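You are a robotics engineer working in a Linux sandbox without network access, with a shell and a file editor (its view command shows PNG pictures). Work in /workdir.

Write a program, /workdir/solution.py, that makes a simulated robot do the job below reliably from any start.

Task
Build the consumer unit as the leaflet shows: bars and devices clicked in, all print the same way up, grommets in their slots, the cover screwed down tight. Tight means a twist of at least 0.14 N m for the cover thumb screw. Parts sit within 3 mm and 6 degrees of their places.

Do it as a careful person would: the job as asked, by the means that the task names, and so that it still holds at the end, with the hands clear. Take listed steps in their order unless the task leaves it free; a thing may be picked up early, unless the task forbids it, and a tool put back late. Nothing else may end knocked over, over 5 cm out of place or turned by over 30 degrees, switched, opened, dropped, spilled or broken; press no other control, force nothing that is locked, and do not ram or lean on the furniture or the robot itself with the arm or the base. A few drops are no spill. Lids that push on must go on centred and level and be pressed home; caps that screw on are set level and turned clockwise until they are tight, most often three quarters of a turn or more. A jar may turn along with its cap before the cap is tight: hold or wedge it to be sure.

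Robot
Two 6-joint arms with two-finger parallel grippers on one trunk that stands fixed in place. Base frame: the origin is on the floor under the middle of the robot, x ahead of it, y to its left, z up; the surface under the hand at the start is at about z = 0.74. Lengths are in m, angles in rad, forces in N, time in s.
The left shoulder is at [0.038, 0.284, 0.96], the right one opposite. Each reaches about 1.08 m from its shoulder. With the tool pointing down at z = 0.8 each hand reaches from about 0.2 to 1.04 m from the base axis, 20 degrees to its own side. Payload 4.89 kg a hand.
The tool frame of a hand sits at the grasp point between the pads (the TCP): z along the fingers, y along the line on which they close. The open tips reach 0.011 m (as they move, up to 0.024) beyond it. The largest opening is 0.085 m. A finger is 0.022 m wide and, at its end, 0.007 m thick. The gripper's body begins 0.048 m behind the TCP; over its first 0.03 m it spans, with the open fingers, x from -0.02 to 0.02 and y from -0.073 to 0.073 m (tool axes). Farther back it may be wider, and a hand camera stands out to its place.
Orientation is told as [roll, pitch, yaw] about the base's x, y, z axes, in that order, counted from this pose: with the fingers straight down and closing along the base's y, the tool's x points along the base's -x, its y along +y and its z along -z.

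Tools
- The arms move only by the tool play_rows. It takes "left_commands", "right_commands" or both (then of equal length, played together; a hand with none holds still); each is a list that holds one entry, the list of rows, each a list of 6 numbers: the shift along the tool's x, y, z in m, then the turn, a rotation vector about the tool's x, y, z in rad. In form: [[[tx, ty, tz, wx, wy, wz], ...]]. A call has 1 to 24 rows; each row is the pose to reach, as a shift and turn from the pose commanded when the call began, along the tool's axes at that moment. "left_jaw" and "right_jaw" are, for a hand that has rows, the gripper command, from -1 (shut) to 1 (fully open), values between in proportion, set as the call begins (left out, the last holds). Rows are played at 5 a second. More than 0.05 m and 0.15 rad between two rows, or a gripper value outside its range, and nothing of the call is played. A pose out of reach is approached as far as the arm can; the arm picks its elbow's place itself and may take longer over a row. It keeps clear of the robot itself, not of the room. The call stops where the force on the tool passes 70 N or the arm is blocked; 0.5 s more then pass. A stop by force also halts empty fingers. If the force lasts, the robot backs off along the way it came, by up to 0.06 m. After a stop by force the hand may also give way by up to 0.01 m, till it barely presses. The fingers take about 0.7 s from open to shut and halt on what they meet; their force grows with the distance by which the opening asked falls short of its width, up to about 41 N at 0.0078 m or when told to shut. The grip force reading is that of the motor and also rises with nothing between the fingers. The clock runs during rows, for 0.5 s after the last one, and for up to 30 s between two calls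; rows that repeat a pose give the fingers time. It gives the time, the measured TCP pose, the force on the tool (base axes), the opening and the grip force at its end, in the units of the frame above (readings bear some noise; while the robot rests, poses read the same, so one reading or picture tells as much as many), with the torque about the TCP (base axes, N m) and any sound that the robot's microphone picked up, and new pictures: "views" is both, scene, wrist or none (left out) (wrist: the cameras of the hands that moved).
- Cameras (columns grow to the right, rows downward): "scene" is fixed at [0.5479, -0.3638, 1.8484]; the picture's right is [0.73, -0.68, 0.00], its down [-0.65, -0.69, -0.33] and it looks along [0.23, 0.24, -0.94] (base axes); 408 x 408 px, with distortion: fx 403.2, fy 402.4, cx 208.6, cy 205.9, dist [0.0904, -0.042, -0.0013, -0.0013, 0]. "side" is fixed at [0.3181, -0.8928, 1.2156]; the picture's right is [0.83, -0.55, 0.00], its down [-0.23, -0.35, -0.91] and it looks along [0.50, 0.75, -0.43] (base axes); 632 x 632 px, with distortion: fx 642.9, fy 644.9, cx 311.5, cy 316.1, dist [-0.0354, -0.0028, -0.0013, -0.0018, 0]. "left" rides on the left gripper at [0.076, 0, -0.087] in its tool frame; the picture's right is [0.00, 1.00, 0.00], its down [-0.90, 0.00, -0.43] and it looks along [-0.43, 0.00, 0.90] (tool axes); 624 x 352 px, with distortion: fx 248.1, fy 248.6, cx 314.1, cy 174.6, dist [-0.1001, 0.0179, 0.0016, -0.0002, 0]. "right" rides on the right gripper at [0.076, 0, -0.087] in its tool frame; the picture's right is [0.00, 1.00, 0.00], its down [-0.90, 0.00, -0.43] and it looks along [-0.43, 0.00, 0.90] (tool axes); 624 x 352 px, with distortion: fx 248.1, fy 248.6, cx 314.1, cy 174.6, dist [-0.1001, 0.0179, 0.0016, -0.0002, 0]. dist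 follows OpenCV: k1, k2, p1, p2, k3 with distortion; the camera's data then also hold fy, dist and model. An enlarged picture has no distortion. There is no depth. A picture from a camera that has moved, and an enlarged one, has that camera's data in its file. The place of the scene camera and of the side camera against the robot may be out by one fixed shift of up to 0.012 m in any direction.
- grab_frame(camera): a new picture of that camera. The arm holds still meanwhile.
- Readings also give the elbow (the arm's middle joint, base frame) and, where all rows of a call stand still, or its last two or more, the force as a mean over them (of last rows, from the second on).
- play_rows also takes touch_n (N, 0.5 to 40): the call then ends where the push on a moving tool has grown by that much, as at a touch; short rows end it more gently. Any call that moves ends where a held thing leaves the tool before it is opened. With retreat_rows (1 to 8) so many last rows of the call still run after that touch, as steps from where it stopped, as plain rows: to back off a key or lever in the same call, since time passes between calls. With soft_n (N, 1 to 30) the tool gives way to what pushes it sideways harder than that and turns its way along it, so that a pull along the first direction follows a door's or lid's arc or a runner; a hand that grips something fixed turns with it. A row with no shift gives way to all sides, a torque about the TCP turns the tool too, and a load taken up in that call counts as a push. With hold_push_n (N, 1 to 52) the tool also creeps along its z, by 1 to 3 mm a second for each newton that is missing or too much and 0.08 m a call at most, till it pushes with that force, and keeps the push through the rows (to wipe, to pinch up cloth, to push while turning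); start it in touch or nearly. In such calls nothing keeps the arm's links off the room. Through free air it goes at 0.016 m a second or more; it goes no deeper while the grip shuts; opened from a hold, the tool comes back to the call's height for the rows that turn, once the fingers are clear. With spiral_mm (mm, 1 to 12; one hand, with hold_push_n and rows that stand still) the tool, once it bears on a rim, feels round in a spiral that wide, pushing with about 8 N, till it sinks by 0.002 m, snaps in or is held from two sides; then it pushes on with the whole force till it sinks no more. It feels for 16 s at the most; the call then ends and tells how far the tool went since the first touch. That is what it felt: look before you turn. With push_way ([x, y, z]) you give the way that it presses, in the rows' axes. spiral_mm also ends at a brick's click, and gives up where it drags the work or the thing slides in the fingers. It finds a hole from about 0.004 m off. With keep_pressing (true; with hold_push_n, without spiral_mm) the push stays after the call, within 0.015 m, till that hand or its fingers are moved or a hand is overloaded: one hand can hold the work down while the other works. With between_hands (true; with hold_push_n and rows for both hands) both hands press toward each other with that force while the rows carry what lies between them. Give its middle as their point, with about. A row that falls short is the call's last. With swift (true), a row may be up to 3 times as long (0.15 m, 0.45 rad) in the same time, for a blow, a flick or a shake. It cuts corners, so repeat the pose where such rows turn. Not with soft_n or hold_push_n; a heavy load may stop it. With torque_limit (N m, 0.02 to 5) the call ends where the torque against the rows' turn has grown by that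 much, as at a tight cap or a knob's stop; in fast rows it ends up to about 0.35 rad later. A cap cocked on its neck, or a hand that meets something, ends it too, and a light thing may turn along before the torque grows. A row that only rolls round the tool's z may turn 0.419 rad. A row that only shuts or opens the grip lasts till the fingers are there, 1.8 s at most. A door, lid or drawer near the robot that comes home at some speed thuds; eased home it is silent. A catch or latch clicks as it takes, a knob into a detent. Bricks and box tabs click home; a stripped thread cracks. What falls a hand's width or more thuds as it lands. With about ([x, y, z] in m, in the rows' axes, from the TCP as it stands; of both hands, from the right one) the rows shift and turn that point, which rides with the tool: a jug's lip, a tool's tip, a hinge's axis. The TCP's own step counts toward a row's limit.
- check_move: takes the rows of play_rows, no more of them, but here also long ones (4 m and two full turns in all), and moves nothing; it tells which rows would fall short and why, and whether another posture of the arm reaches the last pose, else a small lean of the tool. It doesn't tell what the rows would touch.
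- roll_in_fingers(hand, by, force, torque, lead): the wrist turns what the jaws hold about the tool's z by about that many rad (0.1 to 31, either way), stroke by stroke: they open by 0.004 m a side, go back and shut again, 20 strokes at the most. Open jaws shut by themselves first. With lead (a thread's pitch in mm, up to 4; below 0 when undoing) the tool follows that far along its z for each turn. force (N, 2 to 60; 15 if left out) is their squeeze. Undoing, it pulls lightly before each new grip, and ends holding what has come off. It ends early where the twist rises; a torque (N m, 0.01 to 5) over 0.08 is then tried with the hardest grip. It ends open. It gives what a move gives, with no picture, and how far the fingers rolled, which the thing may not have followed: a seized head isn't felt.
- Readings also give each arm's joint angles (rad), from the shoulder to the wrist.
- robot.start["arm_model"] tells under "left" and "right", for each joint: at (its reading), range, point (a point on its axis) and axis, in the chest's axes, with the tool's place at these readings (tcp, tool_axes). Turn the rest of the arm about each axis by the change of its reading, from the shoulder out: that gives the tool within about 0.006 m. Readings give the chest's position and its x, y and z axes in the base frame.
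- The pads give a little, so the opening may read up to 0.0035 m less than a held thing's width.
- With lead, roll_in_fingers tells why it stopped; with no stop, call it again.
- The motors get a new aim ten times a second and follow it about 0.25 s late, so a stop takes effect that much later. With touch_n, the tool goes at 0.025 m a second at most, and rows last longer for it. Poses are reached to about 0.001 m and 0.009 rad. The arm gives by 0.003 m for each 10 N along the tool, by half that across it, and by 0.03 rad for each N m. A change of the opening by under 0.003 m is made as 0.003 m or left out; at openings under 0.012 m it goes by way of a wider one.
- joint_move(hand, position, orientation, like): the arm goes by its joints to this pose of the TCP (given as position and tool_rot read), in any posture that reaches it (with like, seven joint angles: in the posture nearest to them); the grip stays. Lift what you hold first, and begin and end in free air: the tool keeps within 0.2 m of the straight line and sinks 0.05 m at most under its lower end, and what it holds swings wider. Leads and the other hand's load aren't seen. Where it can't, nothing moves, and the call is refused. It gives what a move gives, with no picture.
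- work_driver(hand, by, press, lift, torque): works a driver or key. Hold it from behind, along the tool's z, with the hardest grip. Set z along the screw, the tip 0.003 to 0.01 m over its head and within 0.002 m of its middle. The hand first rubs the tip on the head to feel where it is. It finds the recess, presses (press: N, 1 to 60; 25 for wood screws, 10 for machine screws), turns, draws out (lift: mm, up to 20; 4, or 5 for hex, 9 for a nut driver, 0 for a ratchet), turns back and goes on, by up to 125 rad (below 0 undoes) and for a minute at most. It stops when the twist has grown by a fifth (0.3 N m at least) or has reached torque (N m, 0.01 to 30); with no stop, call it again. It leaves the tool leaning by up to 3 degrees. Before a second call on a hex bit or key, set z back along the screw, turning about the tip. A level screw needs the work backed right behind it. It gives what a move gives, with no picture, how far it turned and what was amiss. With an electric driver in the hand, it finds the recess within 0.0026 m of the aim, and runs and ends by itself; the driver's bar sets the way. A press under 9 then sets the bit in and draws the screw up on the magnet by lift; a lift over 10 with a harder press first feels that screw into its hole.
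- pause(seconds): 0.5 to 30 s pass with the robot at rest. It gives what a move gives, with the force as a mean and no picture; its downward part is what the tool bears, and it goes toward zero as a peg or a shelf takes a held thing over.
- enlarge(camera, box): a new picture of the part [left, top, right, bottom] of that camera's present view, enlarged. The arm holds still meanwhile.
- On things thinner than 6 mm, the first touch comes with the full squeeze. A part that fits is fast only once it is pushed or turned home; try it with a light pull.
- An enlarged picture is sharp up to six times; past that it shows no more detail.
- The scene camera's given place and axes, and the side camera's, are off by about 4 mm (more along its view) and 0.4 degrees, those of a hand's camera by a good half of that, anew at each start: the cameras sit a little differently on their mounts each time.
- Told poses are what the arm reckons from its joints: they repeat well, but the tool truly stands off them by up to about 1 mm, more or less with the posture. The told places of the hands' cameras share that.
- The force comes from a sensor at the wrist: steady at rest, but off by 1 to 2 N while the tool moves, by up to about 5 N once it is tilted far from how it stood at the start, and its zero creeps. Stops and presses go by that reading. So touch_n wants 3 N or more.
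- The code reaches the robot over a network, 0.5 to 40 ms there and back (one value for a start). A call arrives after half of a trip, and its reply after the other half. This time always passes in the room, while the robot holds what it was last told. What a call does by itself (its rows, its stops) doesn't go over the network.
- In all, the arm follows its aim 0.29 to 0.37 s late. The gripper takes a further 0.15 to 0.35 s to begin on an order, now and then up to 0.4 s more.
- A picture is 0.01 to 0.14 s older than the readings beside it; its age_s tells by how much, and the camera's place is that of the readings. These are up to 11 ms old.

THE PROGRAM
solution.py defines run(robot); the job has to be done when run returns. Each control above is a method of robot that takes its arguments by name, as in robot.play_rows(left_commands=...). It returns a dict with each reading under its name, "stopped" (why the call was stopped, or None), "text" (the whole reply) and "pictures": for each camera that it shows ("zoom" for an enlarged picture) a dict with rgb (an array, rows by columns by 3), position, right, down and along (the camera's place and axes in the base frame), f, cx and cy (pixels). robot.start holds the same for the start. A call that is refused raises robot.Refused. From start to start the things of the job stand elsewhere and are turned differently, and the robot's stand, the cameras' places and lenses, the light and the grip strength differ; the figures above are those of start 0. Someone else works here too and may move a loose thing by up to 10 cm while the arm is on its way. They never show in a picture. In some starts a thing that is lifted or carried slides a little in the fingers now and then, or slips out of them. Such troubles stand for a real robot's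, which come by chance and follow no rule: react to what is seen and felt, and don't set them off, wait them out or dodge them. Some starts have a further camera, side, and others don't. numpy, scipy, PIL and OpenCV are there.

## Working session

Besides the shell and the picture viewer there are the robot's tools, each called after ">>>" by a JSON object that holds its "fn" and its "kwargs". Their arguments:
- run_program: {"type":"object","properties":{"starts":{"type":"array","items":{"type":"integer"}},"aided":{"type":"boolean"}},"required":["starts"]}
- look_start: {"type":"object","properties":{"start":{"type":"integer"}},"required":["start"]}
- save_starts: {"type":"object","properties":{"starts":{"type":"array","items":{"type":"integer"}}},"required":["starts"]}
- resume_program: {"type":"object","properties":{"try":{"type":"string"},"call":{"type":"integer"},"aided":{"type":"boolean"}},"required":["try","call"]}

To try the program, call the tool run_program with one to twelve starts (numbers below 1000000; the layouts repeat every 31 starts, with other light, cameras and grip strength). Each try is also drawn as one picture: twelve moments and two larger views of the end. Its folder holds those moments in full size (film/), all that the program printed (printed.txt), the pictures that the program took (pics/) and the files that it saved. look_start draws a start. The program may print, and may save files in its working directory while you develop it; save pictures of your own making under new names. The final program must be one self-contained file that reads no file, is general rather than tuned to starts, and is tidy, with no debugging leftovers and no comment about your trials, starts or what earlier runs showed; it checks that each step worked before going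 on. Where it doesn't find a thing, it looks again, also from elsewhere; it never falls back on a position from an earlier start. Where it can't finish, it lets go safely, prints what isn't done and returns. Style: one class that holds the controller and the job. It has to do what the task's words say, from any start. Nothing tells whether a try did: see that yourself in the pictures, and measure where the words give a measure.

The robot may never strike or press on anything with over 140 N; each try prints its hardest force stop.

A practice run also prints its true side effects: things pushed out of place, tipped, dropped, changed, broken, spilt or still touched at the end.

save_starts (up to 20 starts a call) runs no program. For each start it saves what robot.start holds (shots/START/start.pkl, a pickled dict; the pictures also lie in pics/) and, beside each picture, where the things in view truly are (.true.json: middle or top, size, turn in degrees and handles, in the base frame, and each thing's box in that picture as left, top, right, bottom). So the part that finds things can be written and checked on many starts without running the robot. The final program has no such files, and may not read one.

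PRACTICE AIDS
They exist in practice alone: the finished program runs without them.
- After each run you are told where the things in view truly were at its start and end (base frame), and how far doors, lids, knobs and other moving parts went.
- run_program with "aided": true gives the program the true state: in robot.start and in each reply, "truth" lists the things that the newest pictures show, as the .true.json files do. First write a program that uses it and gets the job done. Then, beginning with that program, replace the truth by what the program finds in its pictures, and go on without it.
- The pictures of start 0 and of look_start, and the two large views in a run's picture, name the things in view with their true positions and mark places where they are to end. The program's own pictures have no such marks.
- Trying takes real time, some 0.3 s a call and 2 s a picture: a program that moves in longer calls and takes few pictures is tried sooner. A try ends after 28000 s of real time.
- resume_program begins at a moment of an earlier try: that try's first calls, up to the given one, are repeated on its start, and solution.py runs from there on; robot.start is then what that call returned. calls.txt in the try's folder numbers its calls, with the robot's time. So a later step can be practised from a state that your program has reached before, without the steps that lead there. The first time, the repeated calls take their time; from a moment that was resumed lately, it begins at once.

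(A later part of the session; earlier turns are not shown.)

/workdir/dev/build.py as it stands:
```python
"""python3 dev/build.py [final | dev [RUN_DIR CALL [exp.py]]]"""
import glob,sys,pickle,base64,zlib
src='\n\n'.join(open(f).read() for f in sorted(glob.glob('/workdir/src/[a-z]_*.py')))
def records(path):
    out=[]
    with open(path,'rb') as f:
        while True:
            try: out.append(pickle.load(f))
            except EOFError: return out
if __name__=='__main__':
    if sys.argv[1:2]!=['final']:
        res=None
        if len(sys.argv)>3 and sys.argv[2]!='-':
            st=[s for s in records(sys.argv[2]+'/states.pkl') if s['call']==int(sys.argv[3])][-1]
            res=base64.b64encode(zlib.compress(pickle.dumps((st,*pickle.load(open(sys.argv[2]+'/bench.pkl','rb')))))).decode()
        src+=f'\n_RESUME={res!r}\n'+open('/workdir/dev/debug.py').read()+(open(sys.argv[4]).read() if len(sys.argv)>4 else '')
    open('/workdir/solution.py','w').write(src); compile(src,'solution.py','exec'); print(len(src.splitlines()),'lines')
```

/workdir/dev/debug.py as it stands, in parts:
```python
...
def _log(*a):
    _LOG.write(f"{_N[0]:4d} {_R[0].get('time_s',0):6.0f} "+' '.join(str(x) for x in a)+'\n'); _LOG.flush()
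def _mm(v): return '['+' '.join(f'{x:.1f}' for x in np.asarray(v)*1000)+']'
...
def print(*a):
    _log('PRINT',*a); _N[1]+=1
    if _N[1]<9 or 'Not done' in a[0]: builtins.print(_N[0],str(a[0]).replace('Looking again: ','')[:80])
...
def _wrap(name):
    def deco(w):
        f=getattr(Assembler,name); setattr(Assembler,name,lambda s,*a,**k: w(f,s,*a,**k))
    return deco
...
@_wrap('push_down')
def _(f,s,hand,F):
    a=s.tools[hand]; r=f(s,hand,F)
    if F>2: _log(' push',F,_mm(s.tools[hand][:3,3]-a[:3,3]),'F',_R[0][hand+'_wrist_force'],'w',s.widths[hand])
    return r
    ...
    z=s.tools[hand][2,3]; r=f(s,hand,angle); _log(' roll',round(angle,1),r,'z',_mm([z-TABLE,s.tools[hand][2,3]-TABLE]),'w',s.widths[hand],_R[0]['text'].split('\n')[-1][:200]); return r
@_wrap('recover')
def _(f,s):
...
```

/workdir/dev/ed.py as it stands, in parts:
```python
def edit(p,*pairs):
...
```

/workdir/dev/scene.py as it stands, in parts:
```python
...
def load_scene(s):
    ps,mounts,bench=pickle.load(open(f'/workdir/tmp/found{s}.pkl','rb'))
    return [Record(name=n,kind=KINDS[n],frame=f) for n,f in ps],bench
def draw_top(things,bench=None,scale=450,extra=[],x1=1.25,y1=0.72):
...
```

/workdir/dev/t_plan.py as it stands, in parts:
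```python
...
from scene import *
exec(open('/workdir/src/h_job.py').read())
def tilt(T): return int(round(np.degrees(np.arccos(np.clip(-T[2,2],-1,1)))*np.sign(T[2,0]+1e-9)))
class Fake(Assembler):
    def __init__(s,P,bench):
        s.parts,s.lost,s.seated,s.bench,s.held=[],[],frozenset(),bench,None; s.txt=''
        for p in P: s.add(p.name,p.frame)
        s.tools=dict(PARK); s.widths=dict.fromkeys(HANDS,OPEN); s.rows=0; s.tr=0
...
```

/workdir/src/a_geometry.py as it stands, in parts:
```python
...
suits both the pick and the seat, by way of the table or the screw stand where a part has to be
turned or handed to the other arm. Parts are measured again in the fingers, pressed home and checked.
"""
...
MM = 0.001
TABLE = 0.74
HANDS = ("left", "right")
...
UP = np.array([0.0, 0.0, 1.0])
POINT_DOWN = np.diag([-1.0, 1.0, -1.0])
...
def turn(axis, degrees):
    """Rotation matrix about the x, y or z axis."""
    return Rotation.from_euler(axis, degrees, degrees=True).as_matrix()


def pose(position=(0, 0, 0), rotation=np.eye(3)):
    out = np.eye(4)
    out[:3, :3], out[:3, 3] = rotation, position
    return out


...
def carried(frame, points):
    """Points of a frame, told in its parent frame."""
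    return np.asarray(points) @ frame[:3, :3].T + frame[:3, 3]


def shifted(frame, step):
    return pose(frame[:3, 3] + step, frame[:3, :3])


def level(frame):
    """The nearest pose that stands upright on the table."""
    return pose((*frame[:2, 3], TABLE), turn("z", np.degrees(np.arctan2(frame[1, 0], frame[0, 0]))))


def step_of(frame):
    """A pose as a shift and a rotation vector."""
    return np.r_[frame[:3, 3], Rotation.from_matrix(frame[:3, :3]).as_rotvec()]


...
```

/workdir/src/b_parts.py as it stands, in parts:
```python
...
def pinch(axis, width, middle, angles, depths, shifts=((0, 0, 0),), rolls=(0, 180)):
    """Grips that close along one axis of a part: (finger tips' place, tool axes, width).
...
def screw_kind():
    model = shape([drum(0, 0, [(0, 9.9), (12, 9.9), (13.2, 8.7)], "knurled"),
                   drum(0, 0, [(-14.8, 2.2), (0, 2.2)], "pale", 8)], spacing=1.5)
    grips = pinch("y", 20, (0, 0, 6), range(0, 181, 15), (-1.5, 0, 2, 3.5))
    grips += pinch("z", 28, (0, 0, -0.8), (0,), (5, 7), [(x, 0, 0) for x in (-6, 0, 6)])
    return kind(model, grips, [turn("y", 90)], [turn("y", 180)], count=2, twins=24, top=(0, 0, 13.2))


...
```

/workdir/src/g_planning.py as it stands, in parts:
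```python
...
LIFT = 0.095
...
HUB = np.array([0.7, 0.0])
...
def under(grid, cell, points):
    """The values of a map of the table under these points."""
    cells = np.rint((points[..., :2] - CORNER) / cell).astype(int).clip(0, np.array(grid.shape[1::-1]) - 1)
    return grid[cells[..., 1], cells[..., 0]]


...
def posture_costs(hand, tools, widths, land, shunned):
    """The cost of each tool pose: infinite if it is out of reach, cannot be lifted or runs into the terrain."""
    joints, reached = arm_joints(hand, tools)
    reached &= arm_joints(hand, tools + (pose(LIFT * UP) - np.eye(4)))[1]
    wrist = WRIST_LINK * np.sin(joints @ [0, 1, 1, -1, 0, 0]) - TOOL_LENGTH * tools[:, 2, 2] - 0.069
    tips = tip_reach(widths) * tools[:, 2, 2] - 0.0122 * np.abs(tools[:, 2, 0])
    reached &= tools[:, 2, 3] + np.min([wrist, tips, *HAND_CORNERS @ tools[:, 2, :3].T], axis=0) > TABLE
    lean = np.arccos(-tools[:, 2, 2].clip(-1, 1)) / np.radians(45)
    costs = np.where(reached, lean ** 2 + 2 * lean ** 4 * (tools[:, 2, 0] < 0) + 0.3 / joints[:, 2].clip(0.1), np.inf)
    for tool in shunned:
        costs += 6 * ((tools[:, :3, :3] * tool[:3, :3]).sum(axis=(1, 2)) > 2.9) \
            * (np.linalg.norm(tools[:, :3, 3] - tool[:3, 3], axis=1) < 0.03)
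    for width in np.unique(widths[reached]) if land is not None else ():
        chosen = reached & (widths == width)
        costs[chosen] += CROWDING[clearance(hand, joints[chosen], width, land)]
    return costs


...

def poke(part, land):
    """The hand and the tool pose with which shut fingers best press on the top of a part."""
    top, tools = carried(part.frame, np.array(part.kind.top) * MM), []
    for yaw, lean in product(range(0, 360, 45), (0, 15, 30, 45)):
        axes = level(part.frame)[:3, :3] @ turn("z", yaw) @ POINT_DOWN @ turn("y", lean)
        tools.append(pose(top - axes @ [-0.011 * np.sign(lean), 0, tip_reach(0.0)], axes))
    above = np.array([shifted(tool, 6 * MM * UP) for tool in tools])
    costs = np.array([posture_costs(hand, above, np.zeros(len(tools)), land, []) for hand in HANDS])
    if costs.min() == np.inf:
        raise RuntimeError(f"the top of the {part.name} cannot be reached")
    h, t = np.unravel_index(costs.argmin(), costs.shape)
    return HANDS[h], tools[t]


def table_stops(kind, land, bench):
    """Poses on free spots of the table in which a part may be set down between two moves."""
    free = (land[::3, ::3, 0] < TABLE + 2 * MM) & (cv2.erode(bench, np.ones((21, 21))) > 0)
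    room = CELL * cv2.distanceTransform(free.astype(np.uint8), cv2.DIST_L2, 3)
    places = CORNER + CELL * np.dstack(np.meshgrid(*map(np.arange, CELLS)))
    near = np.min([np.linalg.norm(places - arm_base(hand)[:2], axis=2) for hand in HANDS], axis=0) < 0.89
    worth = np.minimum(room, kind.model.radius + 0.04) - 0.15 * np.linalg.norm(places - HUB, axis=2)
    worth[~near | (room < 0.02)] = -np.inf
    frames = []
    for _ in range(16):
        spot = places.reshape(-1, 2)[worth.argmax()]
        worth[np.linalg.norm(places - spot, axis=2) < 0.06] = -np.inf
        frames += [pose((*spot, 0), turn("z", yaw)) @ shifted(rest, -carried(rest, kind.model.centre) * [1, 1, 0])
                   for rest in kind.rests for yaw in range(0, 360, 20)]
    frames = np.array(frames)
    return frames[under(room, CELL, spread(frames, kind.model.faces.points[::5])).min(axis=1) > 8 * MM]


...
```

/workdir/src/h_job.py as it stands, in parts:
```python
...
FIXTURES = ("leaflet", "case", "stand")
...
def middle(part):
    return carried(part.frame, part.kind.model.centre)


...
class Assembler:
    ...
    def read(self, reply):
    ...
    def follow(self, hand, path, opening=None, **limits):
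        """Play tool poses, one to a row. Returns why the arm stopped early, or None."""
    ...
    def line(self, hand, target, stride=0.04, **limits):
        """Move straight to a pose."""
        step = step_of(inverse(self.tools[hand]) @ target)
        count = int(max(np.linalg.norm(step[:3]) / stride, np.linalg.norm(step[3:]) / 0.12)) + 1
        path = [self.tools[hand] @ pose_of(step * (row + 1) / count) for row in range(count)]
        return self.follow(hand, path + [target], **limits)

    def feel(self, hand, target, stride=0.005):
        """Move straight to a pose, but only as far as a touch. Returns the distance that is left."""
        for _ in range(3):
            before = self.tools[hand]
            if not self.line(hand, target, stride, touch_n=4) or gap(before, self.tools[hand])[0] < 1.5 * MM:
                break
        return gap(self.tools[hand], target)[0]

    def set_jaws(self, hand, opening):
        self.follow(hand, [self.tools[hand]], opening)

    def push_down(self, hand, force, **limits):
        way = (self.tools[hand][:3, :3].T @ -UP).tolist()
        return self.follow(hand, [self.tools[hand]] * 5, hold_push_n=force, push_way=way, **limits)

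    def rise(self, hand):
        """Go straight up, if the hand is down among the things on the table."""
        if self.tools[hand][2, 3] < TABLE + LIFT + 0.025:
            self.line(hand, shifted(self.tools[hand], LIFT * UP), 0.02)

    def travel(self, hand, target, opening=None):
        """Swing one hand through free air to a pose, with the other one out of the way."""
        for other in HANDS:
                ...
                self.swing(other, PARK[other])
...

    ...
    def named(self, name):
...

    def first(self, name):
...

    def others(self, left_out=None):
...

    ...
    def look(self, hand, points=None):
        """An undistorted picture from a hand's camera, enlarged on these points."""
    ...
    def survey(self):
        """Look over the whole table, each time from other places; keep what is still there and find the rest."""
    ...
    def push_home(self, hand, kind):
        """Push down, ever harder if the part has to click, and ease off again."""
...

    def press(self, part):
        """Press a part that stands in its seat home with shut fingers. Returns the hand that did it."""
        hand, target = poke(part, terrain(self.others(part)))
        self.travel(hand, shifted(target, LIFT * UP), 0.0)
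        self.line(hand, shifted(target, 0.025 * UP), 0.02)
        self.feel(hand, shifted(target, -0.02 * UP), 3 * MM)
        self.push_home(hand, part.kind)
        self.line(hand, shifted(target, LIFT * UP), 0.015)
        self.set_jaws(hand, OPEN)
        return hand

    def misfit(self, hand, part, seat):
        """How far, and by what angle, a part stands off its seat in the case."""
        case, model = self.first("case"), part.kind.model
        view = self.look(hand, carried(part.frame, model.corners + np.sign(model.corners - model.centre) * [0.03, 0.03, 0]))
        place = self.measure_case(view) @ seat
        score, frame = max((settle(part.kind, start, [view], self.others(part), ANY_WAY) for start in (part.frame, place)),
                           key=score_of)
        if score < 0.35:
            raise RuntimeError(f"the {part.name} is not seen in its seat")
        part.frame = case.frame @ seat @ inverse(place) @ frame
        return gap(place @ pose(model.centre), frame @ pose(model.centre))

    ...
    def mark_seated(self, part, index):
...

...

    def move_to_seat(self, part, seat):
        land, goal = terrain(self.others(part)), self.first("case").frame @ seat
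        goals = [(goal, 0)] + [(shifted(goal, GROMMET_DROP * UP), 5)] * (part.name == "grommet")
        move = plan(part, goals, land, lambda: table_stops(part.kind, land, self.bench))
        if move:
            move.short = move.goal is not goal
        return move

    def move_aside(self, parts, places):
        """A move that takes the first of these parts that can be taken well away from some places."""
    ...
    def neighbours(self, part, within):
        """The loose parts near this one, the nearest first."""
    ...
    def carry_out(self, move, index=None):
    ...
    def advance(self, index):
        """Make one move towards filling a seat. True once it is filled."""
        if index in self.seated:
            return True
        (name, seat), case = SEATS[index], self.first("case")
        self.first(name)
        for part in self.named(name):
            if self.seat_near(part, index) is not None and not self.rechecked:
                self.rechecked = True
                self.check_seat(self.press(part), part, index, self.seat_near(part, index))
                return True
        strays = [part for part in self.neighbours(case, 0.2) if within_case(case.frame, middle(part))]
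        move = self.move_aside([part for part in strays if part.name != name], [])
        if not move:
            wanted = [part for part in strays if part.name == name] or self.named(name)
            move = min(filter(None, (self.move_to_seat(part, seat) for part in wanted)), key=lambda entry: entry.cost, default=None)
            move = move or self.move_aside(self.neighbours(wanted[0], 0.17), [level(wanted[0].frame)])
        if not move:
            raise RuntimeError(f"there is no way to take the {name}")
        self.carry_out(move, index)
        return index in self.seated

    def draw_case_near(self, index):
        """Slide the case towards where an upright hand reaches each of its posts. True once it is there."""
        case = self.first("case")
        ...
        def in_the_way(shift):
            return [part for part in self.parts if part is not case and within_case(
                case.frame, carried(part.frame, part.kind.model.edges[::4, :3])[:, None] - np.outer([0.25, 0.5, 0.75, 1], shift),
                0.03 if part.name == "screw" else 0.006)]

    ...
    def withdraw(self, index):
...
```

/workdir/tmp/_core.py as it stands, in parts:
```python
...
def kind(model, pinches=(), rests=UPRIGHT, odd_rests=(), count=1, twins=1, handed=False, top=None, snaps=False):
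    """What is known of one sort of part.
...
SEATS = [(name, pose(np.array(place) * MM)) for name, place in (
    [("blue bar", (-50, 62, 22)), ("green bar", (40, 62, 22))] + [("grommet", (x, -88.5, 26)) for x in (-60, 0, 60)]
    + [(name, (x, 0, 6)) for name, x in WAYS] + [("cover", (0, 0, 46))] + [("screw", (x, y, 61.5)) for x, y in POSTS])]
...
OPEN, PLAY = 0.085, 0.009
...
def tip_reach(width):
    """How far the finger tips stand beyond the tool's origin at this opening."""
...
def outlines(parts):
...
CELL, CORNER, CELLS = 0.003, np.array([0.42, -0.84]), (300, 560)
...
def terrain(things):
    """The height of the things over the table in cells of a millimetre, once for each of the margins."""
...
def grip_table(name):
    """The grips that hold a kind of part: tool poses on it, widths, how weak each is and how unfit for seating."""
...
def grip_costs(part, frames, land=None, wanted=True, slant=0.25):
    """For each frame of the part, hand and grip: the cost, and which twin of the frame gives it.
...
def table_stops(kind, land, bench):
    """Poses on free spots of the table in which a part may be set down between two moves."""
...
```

```bash
cd /workdir; cat dev/ed.py; python3 - <<'E'
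import sys; sys.path.insert(0,'dev')
from ed import edit
edit('dev/debug.py',("""def _(f,s,hand,F):
    a=s.tools[hand]; r=f(s,hand,F)
    if F>2: _log(' push',F,""","""def _(f,s,hand,F,**k):
    a=s.tools[hand]; r=f(s,hand,F,**k)
    if F>2: _log(' push',F,k or '',"""),
("@_wrap('recover')","""@_wrap('press')
def _(f,s,p):
    _log(' press',p.name,'at',_mm(middle(p))); return f(s,p)
@_wrap('recover')"""))
edit('dev/t_plan.py',("bench,None; s.txt=''","bench,None; s.txt=''; s.shunned=[]; s.snapped=s.rechecked=False"))
E
(timeout 560 python3 dev/t_plan.py 0 1 2 3 4 5 > tmp/p1.txt 2>&1 &) ; timeout 560 python3 dev/t_plan.py 6 7 8 9 13 14 > tmp/p2.txt 2>&1; sleep 20; cat tmp/p1.txt tmp/p2.txt
```

```text
def edit(p,*pairs):
    s=open(p).read()
    for a,b in pairs:
        if isinstance(a,tuple):
            i=s.index(a[0]); j=s.index(a[1],i) if a[1] else len(s); s=s[:i]+b+s[j:]
        else:
            assert s.count(a)>=1,(p,a); s=s.replace(a,b)
    open(p,'w').write(s)
0 24 route 3 |blue  r56[-30>60]13 l56[15>15]3|green r56[0>0]20 r56[-30>60]12 r56[15>15]3|gromm l12[0>0]2|gromm l12[0>0]2|gromm r12[0>0]2|isola r46[0>0]10 r45[60>-30]4|RCD r45[60>-30]5|red r45[0>0]3|yello r45[0>0]3|blue r45[0>0]3|blue r45[0>0]3|green r45[0>0]3|green r45[0>0]3|blank r45[60>-30]6|blank r45[-30>60]7|cover drag r-15 [134. -39.] by [  0. -40.] l53[15>15]4|screw l20[-45>45]17|screw r20[-45>45]18
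1 12 route 3 |blue  r56[0>0]20 l56[-30>60]12 l56[15>15]3|green r56[-30>60]12 r56[15>15]3|gromm l12[0>0]2|gromm l12[0>0]2|gromm l12[0>0]2|isola r46[-15>-15]11 r45[-30>60]5|RCD r45[-30>60]5|red r45[15>15]4|yello r45[15>15]4|blue r45[15>15]4|blue r45[0>0]3|green r45[0>0]2|green r45[0>0]2|blank r45[60>-30]6|blank r45[60>-30]6|cover drag l30 [-40.  88.] by [-30. -10.] l53[0>0]3|screw l20[-45>45]17|screw l20[45>-45]19
2 15 route 4 |blue  l56[-30>60]12 l56[-15>-15]3|green r25[15>15]23 r56[-30>60]13 l56[-15>-15]3|gromm l12[0>0]2|gromm l12[0>0]2|gromm l12[0>0]2|isola r45[-30>60]8 l36[0>0]1|RCD l45[-15>75]9 l45[0>0]1|red r45[45>45]7|yello r45[45>45]6|blue l45[15>15]4|blue r45[30>30]5|green r45[30>30]5|green r45[30>30]5|blank r45[-30>60]8|blank r45[-30>60]8|cover l28[0>0]14!screw drag r30 [134. -44.] by [ -60. -110.] l53[0>0]6|screw l20[-45>45]17|screw l20[-45>45]18
3 21 route 4 |blue  l56[-30>60]13 l56[0>0]3|green r56[0>0]21 r56[-30>60]12 l56[-15>-15]3|gromm l12[0>0]2|gromm l12[0>0]2|gromm l12[0>0]2|isola r45[-30>60]6|RCD r45[-30>60]6|red r45[45>45]6|yello l45[0>0]3|blue l45[0>0]3|blue r45[30>30]4|green l45[15>15]4|green r45[15>15]4|blank r45[15>15]4|blank r45[0>0]11 r45[60>-30]6|cover l20[0>0]7!screw drag l30 [20. 88.] by [-50.  20.] l53[0>0]6|screw l20[-45>45]17|screw l20[-45>45]17
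4 18 route 4 |blue  r56[-30>60]11 r56[0>0]2|green r56[-30>60]11 l56[0>0]2|gromm l12[60>60]8|gromm l12[0>0]10 l12[45>45]5|gromm l12[30>30]8|isola r45[-30>60]8 r36[0>0]1|RCD r46[0>0]11 l45[-30>60]6|red r45[0>0]3|yello r45[0>0]3|blue r45[15>15]4|blue r18[-15>-15]8 l45[0>0]3|green r45[15>15]4|green r45[15>15]4|blank l45[60>-30]6|blank l45[-30>60]8|cover drag r15 [-35.  88.] by [-30. -20.] l53[0>0]3|screw l20[45>-45]20|screw l20[15>15]24 l20[-45>45]17
5 22 route 4 |blue  r56[0>0]20 r56[-30>60]11 l56[0>0]2|green r56[0>0]21 r56[-30>60]12 l56[15>15]3|gromm l12[0>0]2|gromm l12[0>0]2|gromm l12[0>0]2|isola r46[0>0]10 l45[60>-30]5|RCD r45[-30>60]6|red r45[30>30]7|yello r45[30>30]5|blue l45[15>15]4|blue r45[30>30]4|green l45[15>15]4|green r45[15>15]4|blank r45[60>-30]7|blank r45[60>-30]7|cover drag l15 [-95.  88.] by [-50. -70.] l53[0>0]6|screw l20[45>-45]18|screw r20[0>0]23 r20[-45>45]17
6 25 route 4 |blue  r56[-30>60]12 l56[-15>-15]3|green r25[15>15]22 r56[-30>60]12 l56[-15>-15]3|gromm l12[0>0]2|gromm l12[0>0]2|gromm l12[0>0]2|isola r45[-30>60]9 l45[0>0]1|RCD l45[15>15]2|red r18[30>30]8 l45[0>0]3|yello r45[45>45]7|blue r45[45>45]7|blue r45[45>45]6|green l45[15>15]4|green r18[30>30]9 l45[15>15]4|blank r45[60>-30]6|blank r45[-30>60]8|cover r20[0>0]6!screw l20[0>0]6!screw drag l0 [ 90. -88.] by [-80. -90.] l53[0>0]6|screw l20[-45>45]17|screw r20[-45>45]17
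7 14 route 3 |blue  l56[-30>60]12 l56[15>15]3|green r56[-30>60]12 r56[15>15]3|gromm l12[0>0]2|gromm r12[0>0]2|gromm r12[0>0]2|isola r46[0>0]10 r45[60>-30]5|RCD l45[60>-30]6|red r45[15>15]4|yello r45[15>15]4|blue r45[0>0]3|blue r45[0>0]3|green r45[0>0]3|green r45[0>0]3|blank r45[60>-30]6|blank r45[60>-30]6|cover l28[30>0]14!screw drag l45 [-44.  88.] by [-30. -20.] l53[0>0]6|screw l20[-45>45]18|screw ERR there is no way to take the screw
8 25 route 4 |blue  r56[-30>60]18 r56[30>30]7|green r56[-30>60]13 r56[15>15]4|gromm l12[0>0]2|gromm l12[0>0]2|gromm l12[0>0]2|isola r46[-15>-15]10 l45[60>-30]5|RCD l45[-15>75]9 l45[0>0]1|red r45[30>30]4|yello r45[15>15]4|blue l45[15>15]4|blue r45[15>15]4|green l45[0>0]3|green r18[-15>-15]8 l45[0>0]3|blank r45[60>-30]6|blank r45[-30>60]7|cover l20[15>15]7!screw drag l15 [-95.  88.] by [-40. -30.] l53[0>0]3|screw l20[-45>45]17|screw l20[0>0]24 r20[-45>45]17
9 17 route 4 |blue  l56[-30>60]12 l56[15>15]3|green r25[0>0]20 r56[-30>60]12 r56[-15>-15]3|gromm l12[0>0]2|gromm r12[0>0]2|gromm l12[0>0]2|isola r46[15>15]10 r45[60>-30]5|RCD r45[-30>60]6|red r45[0>0]3|yello r45[0>0]3|blue r45[0>0]3|blue r45[0>0]2|green r45[0>0]3|green r45[0>0]3|blank r45[0>0]3|blank r46[0>0]11 r45[60>-30]6|cover drag r0 [-30. -88.] by [-30.   0.] l53[0>0]6|screw l20[-45>45]17|screw r20[-45>45]17
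13 31 route 5 |blue  r25[0>0]20 r56[-30>60]11 l56[0>0]2|green l25[0>0]20 l56[-30>60]11 l56[0>0]2|gromm r12[30>30]4|gromm l12[0>0]11 r12[45>45]6|gromm l32[-15>-15]11s|isola l45[60>-30]6|RCD r45[-15>75]9 r45[0>0]1|red r45[15>15]4|yello r45[15>15]4|blue r45[15>15]4|blue r45[15>15]4|green l45[0>0]3|green r18[0>0]7 l45[0>0]3|blank r45[-30>60]11 l45[0>0]3|blank r46[0>0]11 l45[60>-30]6|cover drag l15 [-25.  88.] by [-20.  -0.] l53[0>0]6|screw r20[-45>45]17|screw l20[-45>45]18
14 16 route 3 |blue  l56[-30>60]13 l56[0>0]2|green r56[-30>60]12 l56[-15>-15]3|gromm l12[0>0]2|gromm l12[0>0]2|gromm l12[0>0]2|isola r46[0>0]9 l45[60>-30]5|RCD l45[-15>75]10 l45[0>0]1|red r45[30>30]5|yello r45[15>15]4|blue r45[15>15]4|blue r45[15>15]4|green r45[15>15]4|green r45[0>0]4|blank r45[60>-30]6|blank r45[-30>60]7|cover drag l30 [-40.  88.] by [-50. -10.] l53[0>0]3|screw l20[-45>45]17|screw l20[-45>45]17
```

```bash
cd /workdir; cat dev/scene.py; cat > tmp/d7.py <<'E'
import sys; sys.argv=['x']
exec(open('/workdir/dev/t_plan.py').read())
P,bench=load_scene(7)
for p in P:
    if p.name in('screw','case','cover','stand'): print(p.name,np.round(step_of(p.frame)[:3]*1000),np.round(p.frame[:3,2],2),np.round(p.frame[:3,0],2))
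a=Fake(P,bench)
for i in range(15): a.mark_seated(a.first(SEATS[i][0]),i)
for i in (15,16):
    a.index=i
    for step in [a.draw_case_near]*(i==15)+[a.advance]:
        for k in range(6):
            if step(i): break
print(a.txt)
for p in a.parts: print(p.name,np.round(step_of(p.frame)[:3]*1000),np.round(p.frame[:3,2],2))
s=a.first('screw'); land=terrain(a.others(s))
for L in (None,land):
    c,t=grip_costs(s,[s.frame],L); print('start',c.min(axis=2))
    g=a.first('case').frame@SEATS[17][1]; print(g[:3,3])
    c,t=grip_costs(s,[g],L); print('end',c.min(axis=2))
E
python3 tmp/d7.py
```

```text
from vis import *
TONE={'white':(235,235,235),'neutral':(200,200,200),'pale':(170,170,180),'dark':(40,40,40),'brass':(190,150,50),'red':(220,40,40),'yellow':(230,210,30),'blue':(40,80,220),'green':(30,160,60),'grey':(130,130,130),'knurled':(70,70,70),'light':(230,190,130)}
def load_scene(s):
    ps,mounts,bench=pickle.load(open(f'/workdir/tmp/found{s}.pkl','rb'))
    return [Record(name=n,kind=KINDS[n],frame=f) for n,f in ps],bench
def draw_top(things,bench=None,scale=450,extra=[],x1=1.25,y1=0.72):
    W,H=int(2*y1*scale),int((x1-0.5)*scale); im=np.full((H,W,3),90,np.uint8)
    px=lambda p:np.stack([(y1-p[:,1])*scale,(x1-p[:,0])*scale],1)
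    if bench is not None:
        r,c=np.nonzero(bench); lo=CORNER+CELL*np.array([c.min(),r.min()]); hi=CORNER+CELL*np.array([c.max(),r.max()])
        a,b=px(np.array([lo,hi])).astype(int); cv2.rectangle(im,tuple(map(int,a)),tuple(map(int,b)),(170,130,90),-1)
    S=[(carried(f,s.points),TONE[s.tone]) for m,f in things for s in m.solids]
    for p,c in sorted(S,key=lambda e:e[0][:,2].max()):
        h=cv2.convexHull(px(p).round().astype(np.int32)); cv2.fillConvexPoly(im,h,c); cv2.polylines(im,[h],True,tuple(int(v*.6) for v in c))
    for h in HANDS:
        u=px(arm_base(h)[None])[0]; cv2.circle(im,(int(u[0]),int(u[1])),int(.905*scale),(255,255,255),1)
    for p,c in extra:
        for u in px(p): cv2.circle(im,(int(u[0]),int(u[1])),1,c,-1)
    return im
if __name__=='__main__':
    ims=[]
    for s in [0,1,2,3,4,5,6,7,8,9,13,14]:
        P,b=load_scene(s); im=draw_top(outlines(P),b,scale=380); cv2.putText(im,str(s),(5,20),0,.7,(255,255,255),2); ims.append(im)
    mont(ims,3,out='/workdir/tmp/a.png')
case [860.  -6. 740.] [ 0. -0.  1.] [ 0.05 -1.   -0.  ]
cover [863. 324. 740.] [ 0. -0.  1.] [-0.1  -0.99 -0.  ]
stand [679. 105. 740.] [-0. -0.  1.] [-0.  1.  0.]
screw [739. -16. 750.] [ 0.01  1.   -0.  ] [ 0. -0. -1.]
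screw [691.  35. 750.] [0.41 0.91 0.  ] [ 0.  0. -1.]
 l28[30>0]14!screw drag l45 [-44.  88.] by [-30. -20.] l53[0>0]6 l20[-45>45]18
leaflet [1013. -128.  741.] [0.41 0.   0.91]
case [830. -26. 740.] [ 0. -0.  1.]
stand [679. 105. 740.] [-0. -0.  1.]
screw [691.  35. 750.] [0.41 0.91 0.  ]
start [[0.2129 0.2409]]
[ 0.8993 -0.1347  0.8015]
end [[0.9183 0.4093]]
start [[5.0494 4.9504]]
[ 0.8993 -0.1347  0.8015]
end [[0.9183 0.4093]]
```

```bash
cd /workdir; cat >> tmp/d7.py <<'E'
G=grip_table('screw')
c,t=grip_costs(s,[s.frame],land)
for h,g in zip(*np.nonzero(np.isfinite(c[0]))): print(h,g,round(c[0,h,g],1),round(G.weakness[g],1),G.widths[g],tilt(s.frame@s.kind.twins[t[0,h,g]]@G.tools[g]))
st=table_stops(s.kind,land,a.bench); print(len(st))
m=a.move_to_seat(s,SEATS[17][1]); print(m and (m.cost,m.final))
E
python3 tmp/d7.py | tail -22
```

```text
case [860.  -6. 740.] [ 0. -0.  1.] [ 0.05 -1.   -0.  ]
cover [863. 324. 740.] [ 0. -0.  1.] [-0.1  -0.99 -0.  ]
stand [679. 105. 740.] [-0. -0.  1.] [-0.  1.  0.]
screw [739. -16. 750.] [ 0.01  1.   -0.  ] [ 0. -0. -1.]
screw [691.  35. 750.] [0.41 0.91 0.  ] [ 0.  0. -1.]
 l28[30>0]14!screw drag l45 [-44.  88.] by [-30. -20.] l53[0>0]6 l20[-45>45]18
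leaflet [1013. -128.  741.] [0.41 0.   0.91]
case [830. -26. 740.] [ 0. -0.  1.]
stand [679. 105. 740.] [-0. -0.  1.]
screw [691.  35. 750.] [0.41 0.91 0.  ]
start [[0.2129 0.2409]]
[ 0.8993 -0.1347  0.8015]
end [[0.9183 0.4093]]
start [[5.0494 4.9504]]
[ 0.8993 -0.1347  0.8015]
end [[0.9183 0.4093]]
0 80 5.0 7.3 0.02 60
1 80 5.0 7.3 0.02 60
288
None
```

```bash
cd /workdir; for d in runs/017*; do echo "$d $(grep -c ' move ' $d/log.txt) moves: $(grep PRINT $d/log.txt | sed 's/.*Looking again: //; s/the //; s/ in the fingers//' | uniq -c | tr -s ' ' | tr '\n' ';' | cut -c1-420)"; done; cat dev/exp2.py
```

```text
runs/017_start1 24 moves:  1 screw does not go into its seat.;
runs/017_start10 28 moves:  1 green bar slipped.; 1 green bar is not where it was.; 1 red breaker slipped.;
runs/017_start13 10 moves:  1 grommet is not seen in its seat.; 19 there is no way to take grommet.; 1 850 1409 PRINT Not done: grommet and all that follows it.;
runs/017_start14 29 moves:  1 blue breaker slipped.; 2 screw slipped.; 1 case is not where it was.;
runs/017_start2 42 moves:  1 grommet slipped.; 1 green breaker slipped.; 20 fingers did not get hold of the screw.; 1 1386 2418 PRINT Not done: cover and all that follows it.;
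runs/017_start3 23 moves:  1 yellow breaker slipped.; 1 blue breaker slipped.; 3 case is not where it was.; 1 blank slipped.; 1 case is not where it was.; 12 blank is not found.; 1 there is no way to take blank.; 1 blank is not found.; 2 there is no way to take blank.; 1 blank is not found.; 2 there is no way to take blank.; 1 blank is not found.; 1 1523 2779 PRINT Not done: blank and all that follows it.;
runs/017_start4 27 moves:  1 blank slipped.;
runs/017_start5 27 moves:  1 blue bar is not where it was.; 2 screw does not go into its seat.;
runs/017_start6 27 moves: 
runs/017_start7 38 moves:  20 fingers did not get hold of the screw.; 1 1265 2200 PRINT Not done: cover and all that follows it.;
runs/017_start8 31 moves:  1 blue bar is not where it was.; 1 grommet slipped.; 1 red breaker slipped.; 1 blank does not go into its seat.;
runs/017_start9 25 moves:  1 green bar is not where it was.;
def _EXP(a):
    def tr(tag):
        a.read(a.robot.pause(seconds=0.5)); _log(tag,[{k:v for k,v in t.items() if k not in('box','size')} for t in (_A[0] or []) if 'screw' in t['name']])
    up=[p for p in a.named('screw') if p.frame[2,2]>0.9][0]; up.name='stand'
    a.advance(16); tr('placed'); a.tighten(16); a.look('left'); tr('tight')
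    up.name='screw'
    a.persist(a.advance,17); tr('placed'); a.persist(a.tighten,17); a.look('right'); tr('tight')
    a.withdraw(None)
```

```bash
cd /workdir; cp -r src tmp/src_v3; python3 - <<'E'
import sys; sys.path.insert(0,'dev')
from ed import edit
edit('src/g_planning.py',
(("    for tool in shunned:","    for width in np.unique"),
'''    failures = sum(((tools[:, :3, :3] * tool[:3, :3]).sum(axis=(1, 2)) > 2.9)
                   & (np.linalg.norm(tools[:, :3, 3] - tool[:3, 3], axis=1) < 0.03) for tool in shunned)
    costs += np.where(failures < 3, 6 * failures, np.inf)
'''),
(("def poke(part, land):","def table_stops"),
'''def poke(part, spot, land, step=0):
    """The hand and the tool pose with which shut fingers best press on a spot of a part and then make a step."""
    tools = []
    for yaw, lean in product(range(0, 360, 45), (0, 15, 30, 45)):
        axes = level(part.frame)[:3, :3] @ turn("z", yaw) @ POINT_DOWN @ turn("y", lean)
        tools.append(pose(spot - axes @ [-0.011 * np.sign(lean), 0, tip_reach(0.0)], axes))
    ends = np.array([shifted(tool, 6 * MM * UP + share * step) for share in (0, 1) for tool in tools])
    costs = np.array([sum(np.split(posture_costs(hand, ends, np.zeros(len(ends)), land, []), 2)) for hand in HANDS])
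    if costs.min() == np.inf:
        raise RuntimeError(f"the top of the {part.name} cannot be reached")
    h, t = np.unravel_index(costs.argmin(), costs.shape)
    return HANDS[h], tools[t]


def way_out(part, land, bench):
    """The level step that best takes a part away from what stands around it, and towards the arms."""
    steps = np.array([turn("z", yaw) @ [length, 0, 0] for yaw in range(0, 360, 20) for length in (0.02, 0.035, 0.05)])
    points = carried(part.frame, part.kind.model.faces.points[::5])
    swept = points + steps[:, None, None] * np.linspace(0.2, 1, 5)[:, None, None]
    blocked = (under(land[..., 0], MM, swept) > swept[..., 2] + 3 * MM).mean(axis=(1, 2))
    crowded = cv2.GaussianBlur(land[::3, ::3, 0] - TABLE + 0.1 * (bench == 0), (0, 0), 12)
    ends = points.mean(axis=0) + steps
    return steps[(blocked + under(crowded, CELL, ends) + 0.05 * np.linalg.norm(ends[:, :2] - HUB, axis=1)).argmin()]


'''))
edit('src/h_job.py',
(("    def push_down(self, hand, force, **limits):","    def rise("),
'''    def push_down(self, hand, force, step=0, **limits):
        """Bear down with a force, in one place or along a level step."""
        tool = self.tools[hand]
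        path = [shifted(tool, share * step) for share in np.linspace(0, 1, 5 + int(np.linalg.norm(step) / (4 * MM)))]
        return self.follow(hand, path, hold_push_n=force, push_way=(tool[:3, :3].T @ -UP).tolist(), **limits)

'''),
(("    def press(self, part):","    def misfit("),
'''    def touch(self, part, spot, step=0):
        """Set shut fingers on a spot of a part's top, so that they can go on by a step. Returns the hand."""
        hand, target = poke(part, spot, terrain(self.others(part)), step)
        self.travel(hand, shifted(target, LIFT * UP), 0.0)
        self.line(hand, shifted(target, 0.025 * UP), 0.02)
        self.feel(hand, shifted(target, -0.02 * UP), 3 * MM)
        return hand

    def press(self, part):
        """Press a part that stands in its seat home. Returns the hand that did it."""
        hand = self.touch(part, carried(part.frame, np.array(part.kind.top) * MM))
        self.push_home(hand, part.kind)
        self.line(hand, shifted(self.tools[hand], LIFT * UP), 0.015)
        self.set_jaws(hand, OPEN)
        return hand

    def draw_out(self, part):
        """Draw a part that cannot be gripped into the open, under the finger tips."""
        step = way_out(part, terrain(self.others(part)), self.bench)
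        points = carried(part.frame, part.kind.model.faces.points)
        spot = points[(points[:, 2] - 0.5 * np.linalg.norm((points - points.mean(axis=0))[:, :2], axis=1)).argmax()]
        hand = self.touch(part, spot, step)
        self.push_down(hand, 3, step)
        part.frame = shifted(part.frame, step)
        self.rise(hand)

'''),
('''    def move_to_seat(self, part, seat):
        land, goal = terrain(self.others(part)), self.first("case").frame @ seat
''','''    def move_to_seat(self, part, seat, things):
        """The first move of a part towards its seat, clear of these things; a grommet may be let go short of it."""
        land, goal = terrain(things), self.first("case").frame @ seat
'''),
(("        move = self.move_aside([part for part in strays if part.name != name], [])","        self.carry_out(move, index)"),
'''        wanted = [part for part in strays if part.name == name] or self.named(name)
        moves = (self.move_to_seat(part, seat, self.others(part)) for part in wanted)
        move = (self.move_aside([part for part in strays if part.name != name], [])
                or min(filter(None, moves), key=lambda entry: entry.cost, default=None))
        if not move and self.move_to_seat(wanted[0], seat, outlines(part for part in self.parts if part.name in FIXTURES)):
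            move = self.move_aside(self.neighbours(wanted[0], 0.17), [level(wanted[0].frame)])
        if not move:
            self.draw_out((strays or wanted)[0])
            raise RuntimeError(f"there was no way to take the {name}")
'''),
('0.03 if part.name == "screw" else 0.006','0.06 if part.name == "screw" else 0.006'))
edit('dev/debug.py',("""def _(f,s,hand,F,**k):
    a=s.tools[hand]; r=f(s,hand,F,**k)""","""def _(f,s,hand,F,*x,**k):
    a=s.tools[hand]; r=f(s,hand,F,*x,**k)"""),
("@_wrap('recover')","""@_wrap('draw_out')
def _(f,s,p):
    _log(' draw_out',p.name,'at',_mm(middle(p))); f(s,p); _log('  to',_mm(middle(p)))
@_wrap('recover')"""))
E
cat > dev/exp3.py <<'E'
def _EXP(a):
    a.survey()
    def tr(name):
        a.look('left'); a.look('right')
    for name in ('screw','screw','blank','blue bar','grommet','red breaker','RCD'):
        p=a.named(name)[0]; a.parts=[q for q in a.parts if q is not p]+[p]; b=middle(p)
        try: a.draw_out(p)
        except RuntimeError as e: _log('ERR',e)
        builtins.print(name,_mm(b),'->',_mm(middle(p)))
    a.survey()
    for p in a.parts:
        if p.name in ('screw','blank','blue bar','grommet','red breaker','RCD'): builtins.print('now',p.name,_mm(middle(p)),np.round(p.frame[2,:3],1))
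    a.withdraw(None)
E
python3 dev/build.py dev - 0 dev/exp3.py; LATE=1 python3 dev/t_plan.py 0 1 2 3 4 5 6 7 8 9 13 14
```

```text
1862 lines
0 8 route 1 |cover r20[0>0]6!screw drag l30 [-100.   88.] by [-10. -10.] l53[0>0]3|screw l20[-45>45]17|screw r20[-45>45]17
1 3 route 1 |cover drag l30 [-40.  88.] by [-30. -10.] l53[0>0]3|screw l20[-45>45]17|screw l20[45>-45]19
2 3 route 1 |cover l28[0>0]14!screw drag r30 [134. -44.] by [ -60. -110.] l53[0>0]6|screw l20[-45>45]17|screw l20[-45>45]17
3 3 route 1 |cover l20[0>0]7!screw drag r30 [134. -44.] by [-40. -90.] l53[0>0]6|screw l20[-45>45]17|screw l20[-45>45]17
4 3 route 1 |cover drag r0 [-90.  88.] by [-30. -30.] l53[0>0]3|screw l20[45>-45]20|screw l20[15>15]24 l20[-45>45]17
5 3 route 1 |cover drag l15 [-95.  88.] by [-50. -70.] l53[0>0]6|screw l20[45>-45]18|screw r20[0>0]23 r20[-45>45]17
6 4 route 1 |cover r20[0>0]6!screw l20[0>0]6!screw drag r30 [134. -44.] by [ -60. -140.] l53[15>15]6|screw l20[-45>45]17|screw r20[-45>45]17
7 17 route 1 |cover l28[30>0]14!screw drag l45 [-44.  88.] by [-30. -20.] l53[0>0]6|screw l20[-45>45]18|screw ERR there was no way to take the screw
8 4 route 1 |cover l20[15>15]7!screw drag r15 [134. -39.] by [-20. -80.] l53[0>0]3|screw l20[-45>45]17|screw r20[0>0]23 r20[-45>45]17
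9 3 route 1 |cover drag r0 [-30. -88.] by [-30.   0.] l53[0>0]6|screw l20[-45>45]17|screw r20[-45>45]17
13 3 route 1 |cover drag l15 [-25.  88.] by [-20.  -0.] l53[0>0]6|screw r20[-45>45]17|screw l20[-45>45]18
14 3 route 1 |cover drag l30 [-40.  88.] by [-50. -10.] l53[0>0]3|screw l20[-45>45]17|screw l20[-45>45]17
```

```bash
cd /workdir; python3 - <<'E'
import sys; sys.path.insert(0,'dev')
from ed import edit
edit('src/b_parts.py',('''    grips += pinch("z", 28,''','''    grips += pinch("y", 20, (0, 0, 6), (90,), (3.5, 6), [(0, 0, z) for z in (-8, -5, 5, 8)])
    grips += pinch("z", 28,'''))
E
LATE=1 python3 dev/t_plan.py 0 1 2 3 4 5 6 7 8 9 13 14 | cut -c1-200; python3 dev/build.py dev - 0 dev/exp3.py
```

```text
0 8 route 1 |cover r20[0>0]6!screw drag l30 [-100.   88.] by [-10. -10.] l53[0>0]3|screw l20[-45>45]17|screw r20[-45>45]17
1 3 route 1 |cover drag l30 [-40.  88.] by [-30. -10.] l53[0>0]3|screw l20[-45>45]17|screw l20[45>-45]19
2 3 route 1 |cover l28[0>0]14!screw drag r30 [134. -44.] by [ -60. -110.] l53[0>0]6|screw l20[-45>45]17|screw l20[-45>45]17
3 3 route 1 |cover l20[0>0]7!screw drag r30 [134. -44.] by [-40. -90.] l53[0>0]6|screw l20[-45>45]17|screw l20[-45>45]17
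4 3 route 1 |cover drag r0 [-90.  88.] by [-30. -30.] l53[0>0]3|screw l20[45>-45]20|screw l20[0>0]23 l20[-45>45]17
5 3 route 1 |cover drag l15 [-95.  88.] by [-50. -70.] l53[0>0]6|screw l20[45>-45]18|screw r20[0>0]23 r20[-45>45]17
6 4 route 1 |cover r20[0>0]6!screw l20[0>0]6!screw drag r30 [134. -44.] by [ -60. -140.] l53[15>15]6|screw l20[-45>45]17|screw r20[-45>45]17
7 17 route 1 |cover l28[30>0]14!screw drag l45 [-44.  88.] by [-30. -20.] l53[0>0]6|screw l20[-45>45]17|screw ERR there was no way to take the screw
8 4 route 1 |cover l20[15>15]7!screw drag r15 [134. -39.] by [-20. -80.] l53[0>0]3|screw l20[-45>45]17|screw r20[0>0]23 r20[-45>45]17
9 3 route 1 |cover drag r0 [-30. -88.] by [-30.   0.] l53[0>0]6|screw l20[-45>45]17|screw r20[-45>45]17
13 2 route 1 |cover drag l15 [-25.  88.] by [-20.  -0.] l53[0>0]6|screw r20[-45>45]17|screw l20[-45>45]18
14 2 route 1 |cover drag l30 [-40.  88.] by [-50. -10.] l53[0>0]3|screw l20[-45>45]17|screw l20[-45>45]17
1863 lines
```

```bash
cd /workdir; cat > tmp/d7.py <<'E'
import sys; sys.argv=['x']
exec(open('/workdir/dev/t_plan.py').read())
P,bench=load_scene(7); a=Fake(P,bench)
for i in range(15): a.mark_seated(a.first(SEATS[i][0]),i)
s=a.named('screw')[1]; G=grip_table('screw'); print(len(G.tools), np.round(middle(s)*1000))
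for keep in (('case',),('stand',),('case','stand'),('screw',),None):
    land=terrain(outlines([p for p in a.parts if p is not s and (keep is None or p.name in keep)]))
    c,t=grip_costs(s,[s.frame],land)
    print(keep,sorted([(round(float(c[0,h,g]+G.weakness[g]),1),int(g),round(G.widths[g]*1000),tilt(s.frame@s.kind.twins[t[0,h,g]]@G.tools[g])) for h,g in zip(*np.nonzero(np.isfinite(c[0])))])[:5])
print(np.round(G.weakness[-30:],1))
im=draw_top(outlines([p for p in a.parts if p.name in('case','stand','screw')]),bench,scale=3000,x1=0.85,y1=0.2); cv2.imwrite('/workdir/tmp/a.png',im[:700,:800,::-1][::2,::2])
E
python3 tmp/d7.py
```

```text
132 [690.  34. 750.]
('case',) [(1.6, 109, 20, 0), (1.6, 109, 20, 0), (1.6, 110, 20, 0), (1.6, 117, 20, 0), (1.6, 117, 20, 0)]
('stand',) [(12.2, 80, 20, 60), (12.3, 80, 20, 60)]
('case', 'stand') [(12.2, 80, 20, 60), (12.3, 80, 20, 60)]
('screw',) [(1.6, 109, 20, 0), (1.6, 109, 20, 0), (1.6, 110, 20, 0), (1.6, 117, 20, 0), (1.6, 117, 20, 0)]
None [(12.2, 80, 20, 60), (12.3, 80, 20, 60)]
[4.  2.8 3.5 2.2 2.2 2.8 2.2 1.4 1.4 1.8 4.  2.2 2.2 2.8 2.6 1.4 1.4 1.8 9.  9.  9.  9.  9.  9.  9.  9.  9.  9.  9.  9. ]
```

View /workdir/tmp/a.png

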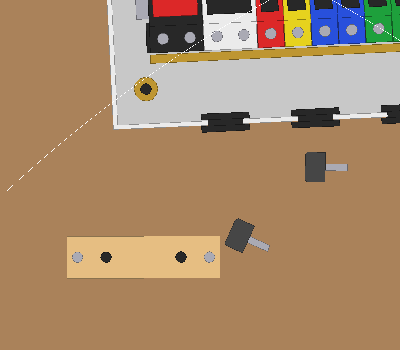

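```bash
cd /workdir; sed -i 's/for z in (-8, -5, 5, 8)\]/for z in (-11, -7, 7, 11)]/' src/b_parts.py; LATE=1 python3 dev/t_plan.py 2 7 | cut -c1-200; sed -i "s/p=a.named(name)\[0\]/p=a.named(name)[0]/" dev/exp3.py; python3 dev/build.py dev - 0 dev/exp3.py
```

```text
2 7 route 1 |cover l28[0>0]14!screw drag r30 [134. -44.] by [ -60. -110.] l53[0>0]6|screw l20[-45>45]17|screw l20[-45>45]17
7 3 route 1 |cover l28[30>0]14!screw r20[0>0]9!screw drag l45 [-44.  88.] by [-30. -20.] l53[0>0]6|screw l20[-45>45]17|screw r20[-45>45]17
1863 lines
```

>>> {"fn": "run_program", "kwargs": {"starts": [7], "aided": true}}

```text
start 7: the program ran to its end; ended at 273 s after 119 calls; force stops 0; side effects: none; picture: runs/018_start7/film.png
truly, at the start (base frame, m): consumer unit case middle [0.861, -0.006, 0.767], turned -87.0 degrees; cable entry grommet middle [0.658, 0.192, 0.754], turned -138.0 degrees; cable entry grommet middle [0.637, -0.178, 0.754], turned 45.0 degrees; cable entry grommet middle [0.671, 0.262, 0.754], turned 110.0 degrees; consumer unit cover middle [0.865, 0.325, 0.751], turned -96.0 degrees; main isolator middle [0.998, -0.483, 0.758], turned -120.0 degrees; residual current device middle [0.611, -0.286, 0.758], turned 24.0 degrees; red plug-on breaker middle [0.872, -0.279, 0.777], turned -85.0 degrees; yellow plug-on breaker middle [0.838, -0.451, 0.777], turned -111.0 degrees; blue plug-on breaker middle [0.932, -0.191, 0.777], turned -110.0 degrees; blue plug-on breaker middle [0.745, -0.345, 0.777], turned -73.0 degrees; green plug-on breaker middle [0.852, -0.354, 0.777], turned -79.0 degrees; green plug-on breaker middle [0.766, -0.291, 0.777], turned -89.0 degrees; grey way blank middle [0.664, -0.509, 0.749], turned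 31.0 degrees; grey way blank middle [0.726, -0.204, 0.749], turned 85.0 degrees; blue neutral bar middle [0.623, 0.082, 0.747], turned -68.0 degrees
truly, at the end (base frame, m): consumer unit case middle [0.861, -0.006, 0.767], turned -87.0 degrees; cable entry grommet middle [0.661, 0.193, 0.754], turned -138.0 degrees; cable entry grommet middle [0.637, -0.178, 0.754], turned 45.0 degrees; cable entry grommet middle [0.671, 0.262, 0.754], turned 110.0 degrees; consumer unit cover middle [0.865, 0.325, 0.751], turned -96.0 degrees; main isolator middle [0.998, -0.483, 0.758], turned -120.0 degrees; residual current device middle [0.657, -0.27, 0.758], turned 23.0 degrees; red plug-on breaker middle [0.855, -0.236, 0.749], turned -85.0 degrees; yellow plug-on breaker middle [0.838, -0.451, 0.777], turned -111.0 degrees; blue plug-on breaker middle [0.932, -0.191, 0.777], turned -110.0 degrees; blue plug-on breaker middle [0.745, -0.345, 0.777], turned -73.0 degrees; green plug-on breaker middle [0.852, -0.354, 0.777], turned -79.0 degrees; green plug-on breaker middle [0.766, -0.291, 0.777], turned -89.0 degrees; grey way blank middle [0.69, -0.466, 0.749], turned 30.0 degrees; grey way blank middle [0.726, -0.204, 0.749], turned 85.0 degrees; blue neutral bar middle [0.647, 0.04, 0.747], turned -68.0 degrees
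screw [738.9 -17.8 749.9] -> [688.9 -17.8 749.9]
screw [690.2 34.0 749.9] -> [707.7 3.7 749.9]
blank [664.0 -509.1 748.8] -> [689.0 -465.8 748.8]
blue bar [621.6 82.5 747.0] -> [646.6 39.1 747.0]
grommet [656.8 192.4 754.0] -> [703.7 175.3 754.0]
red breaker [871.0 -279.1 776.8] -> [846.0 -235.8 776.8]
RCD [610.1 -286.4 757.8] -> [657.1 -269.3 757.8]
now blank [725.0 -204.2 748.8] [1. 0. 0.]
now grommet [669.3 261.2 754.0] [-0. -0.  1.]
now grommet [637.0 -177.9 754.0] [-0. -0.  1.]
now blank [689.3 -466.4 748.8] [ 1. -0.  0.]
now blue bar [645.2 39.8 747.0] [-0.  1.  0.]
now RCD [656.3 -270.1 757.8] [ 1. -0. -0.]
now red breaker [854.2 -236.4 748.7] [ 1. -0. -0.]
now grommet [657.9 193.0 754.0] [-0. -0.  1.]
now screw [676.9 -76.2 749.9] [-1.  0. -0.]
now screw [701.9 29.6 749.5] [-0.3  1.  -0.1]
seated 0 troubles 0 real 227
```

```bash
cd /workdir; python3 dev/build.py
```

```text
1850 lines
```

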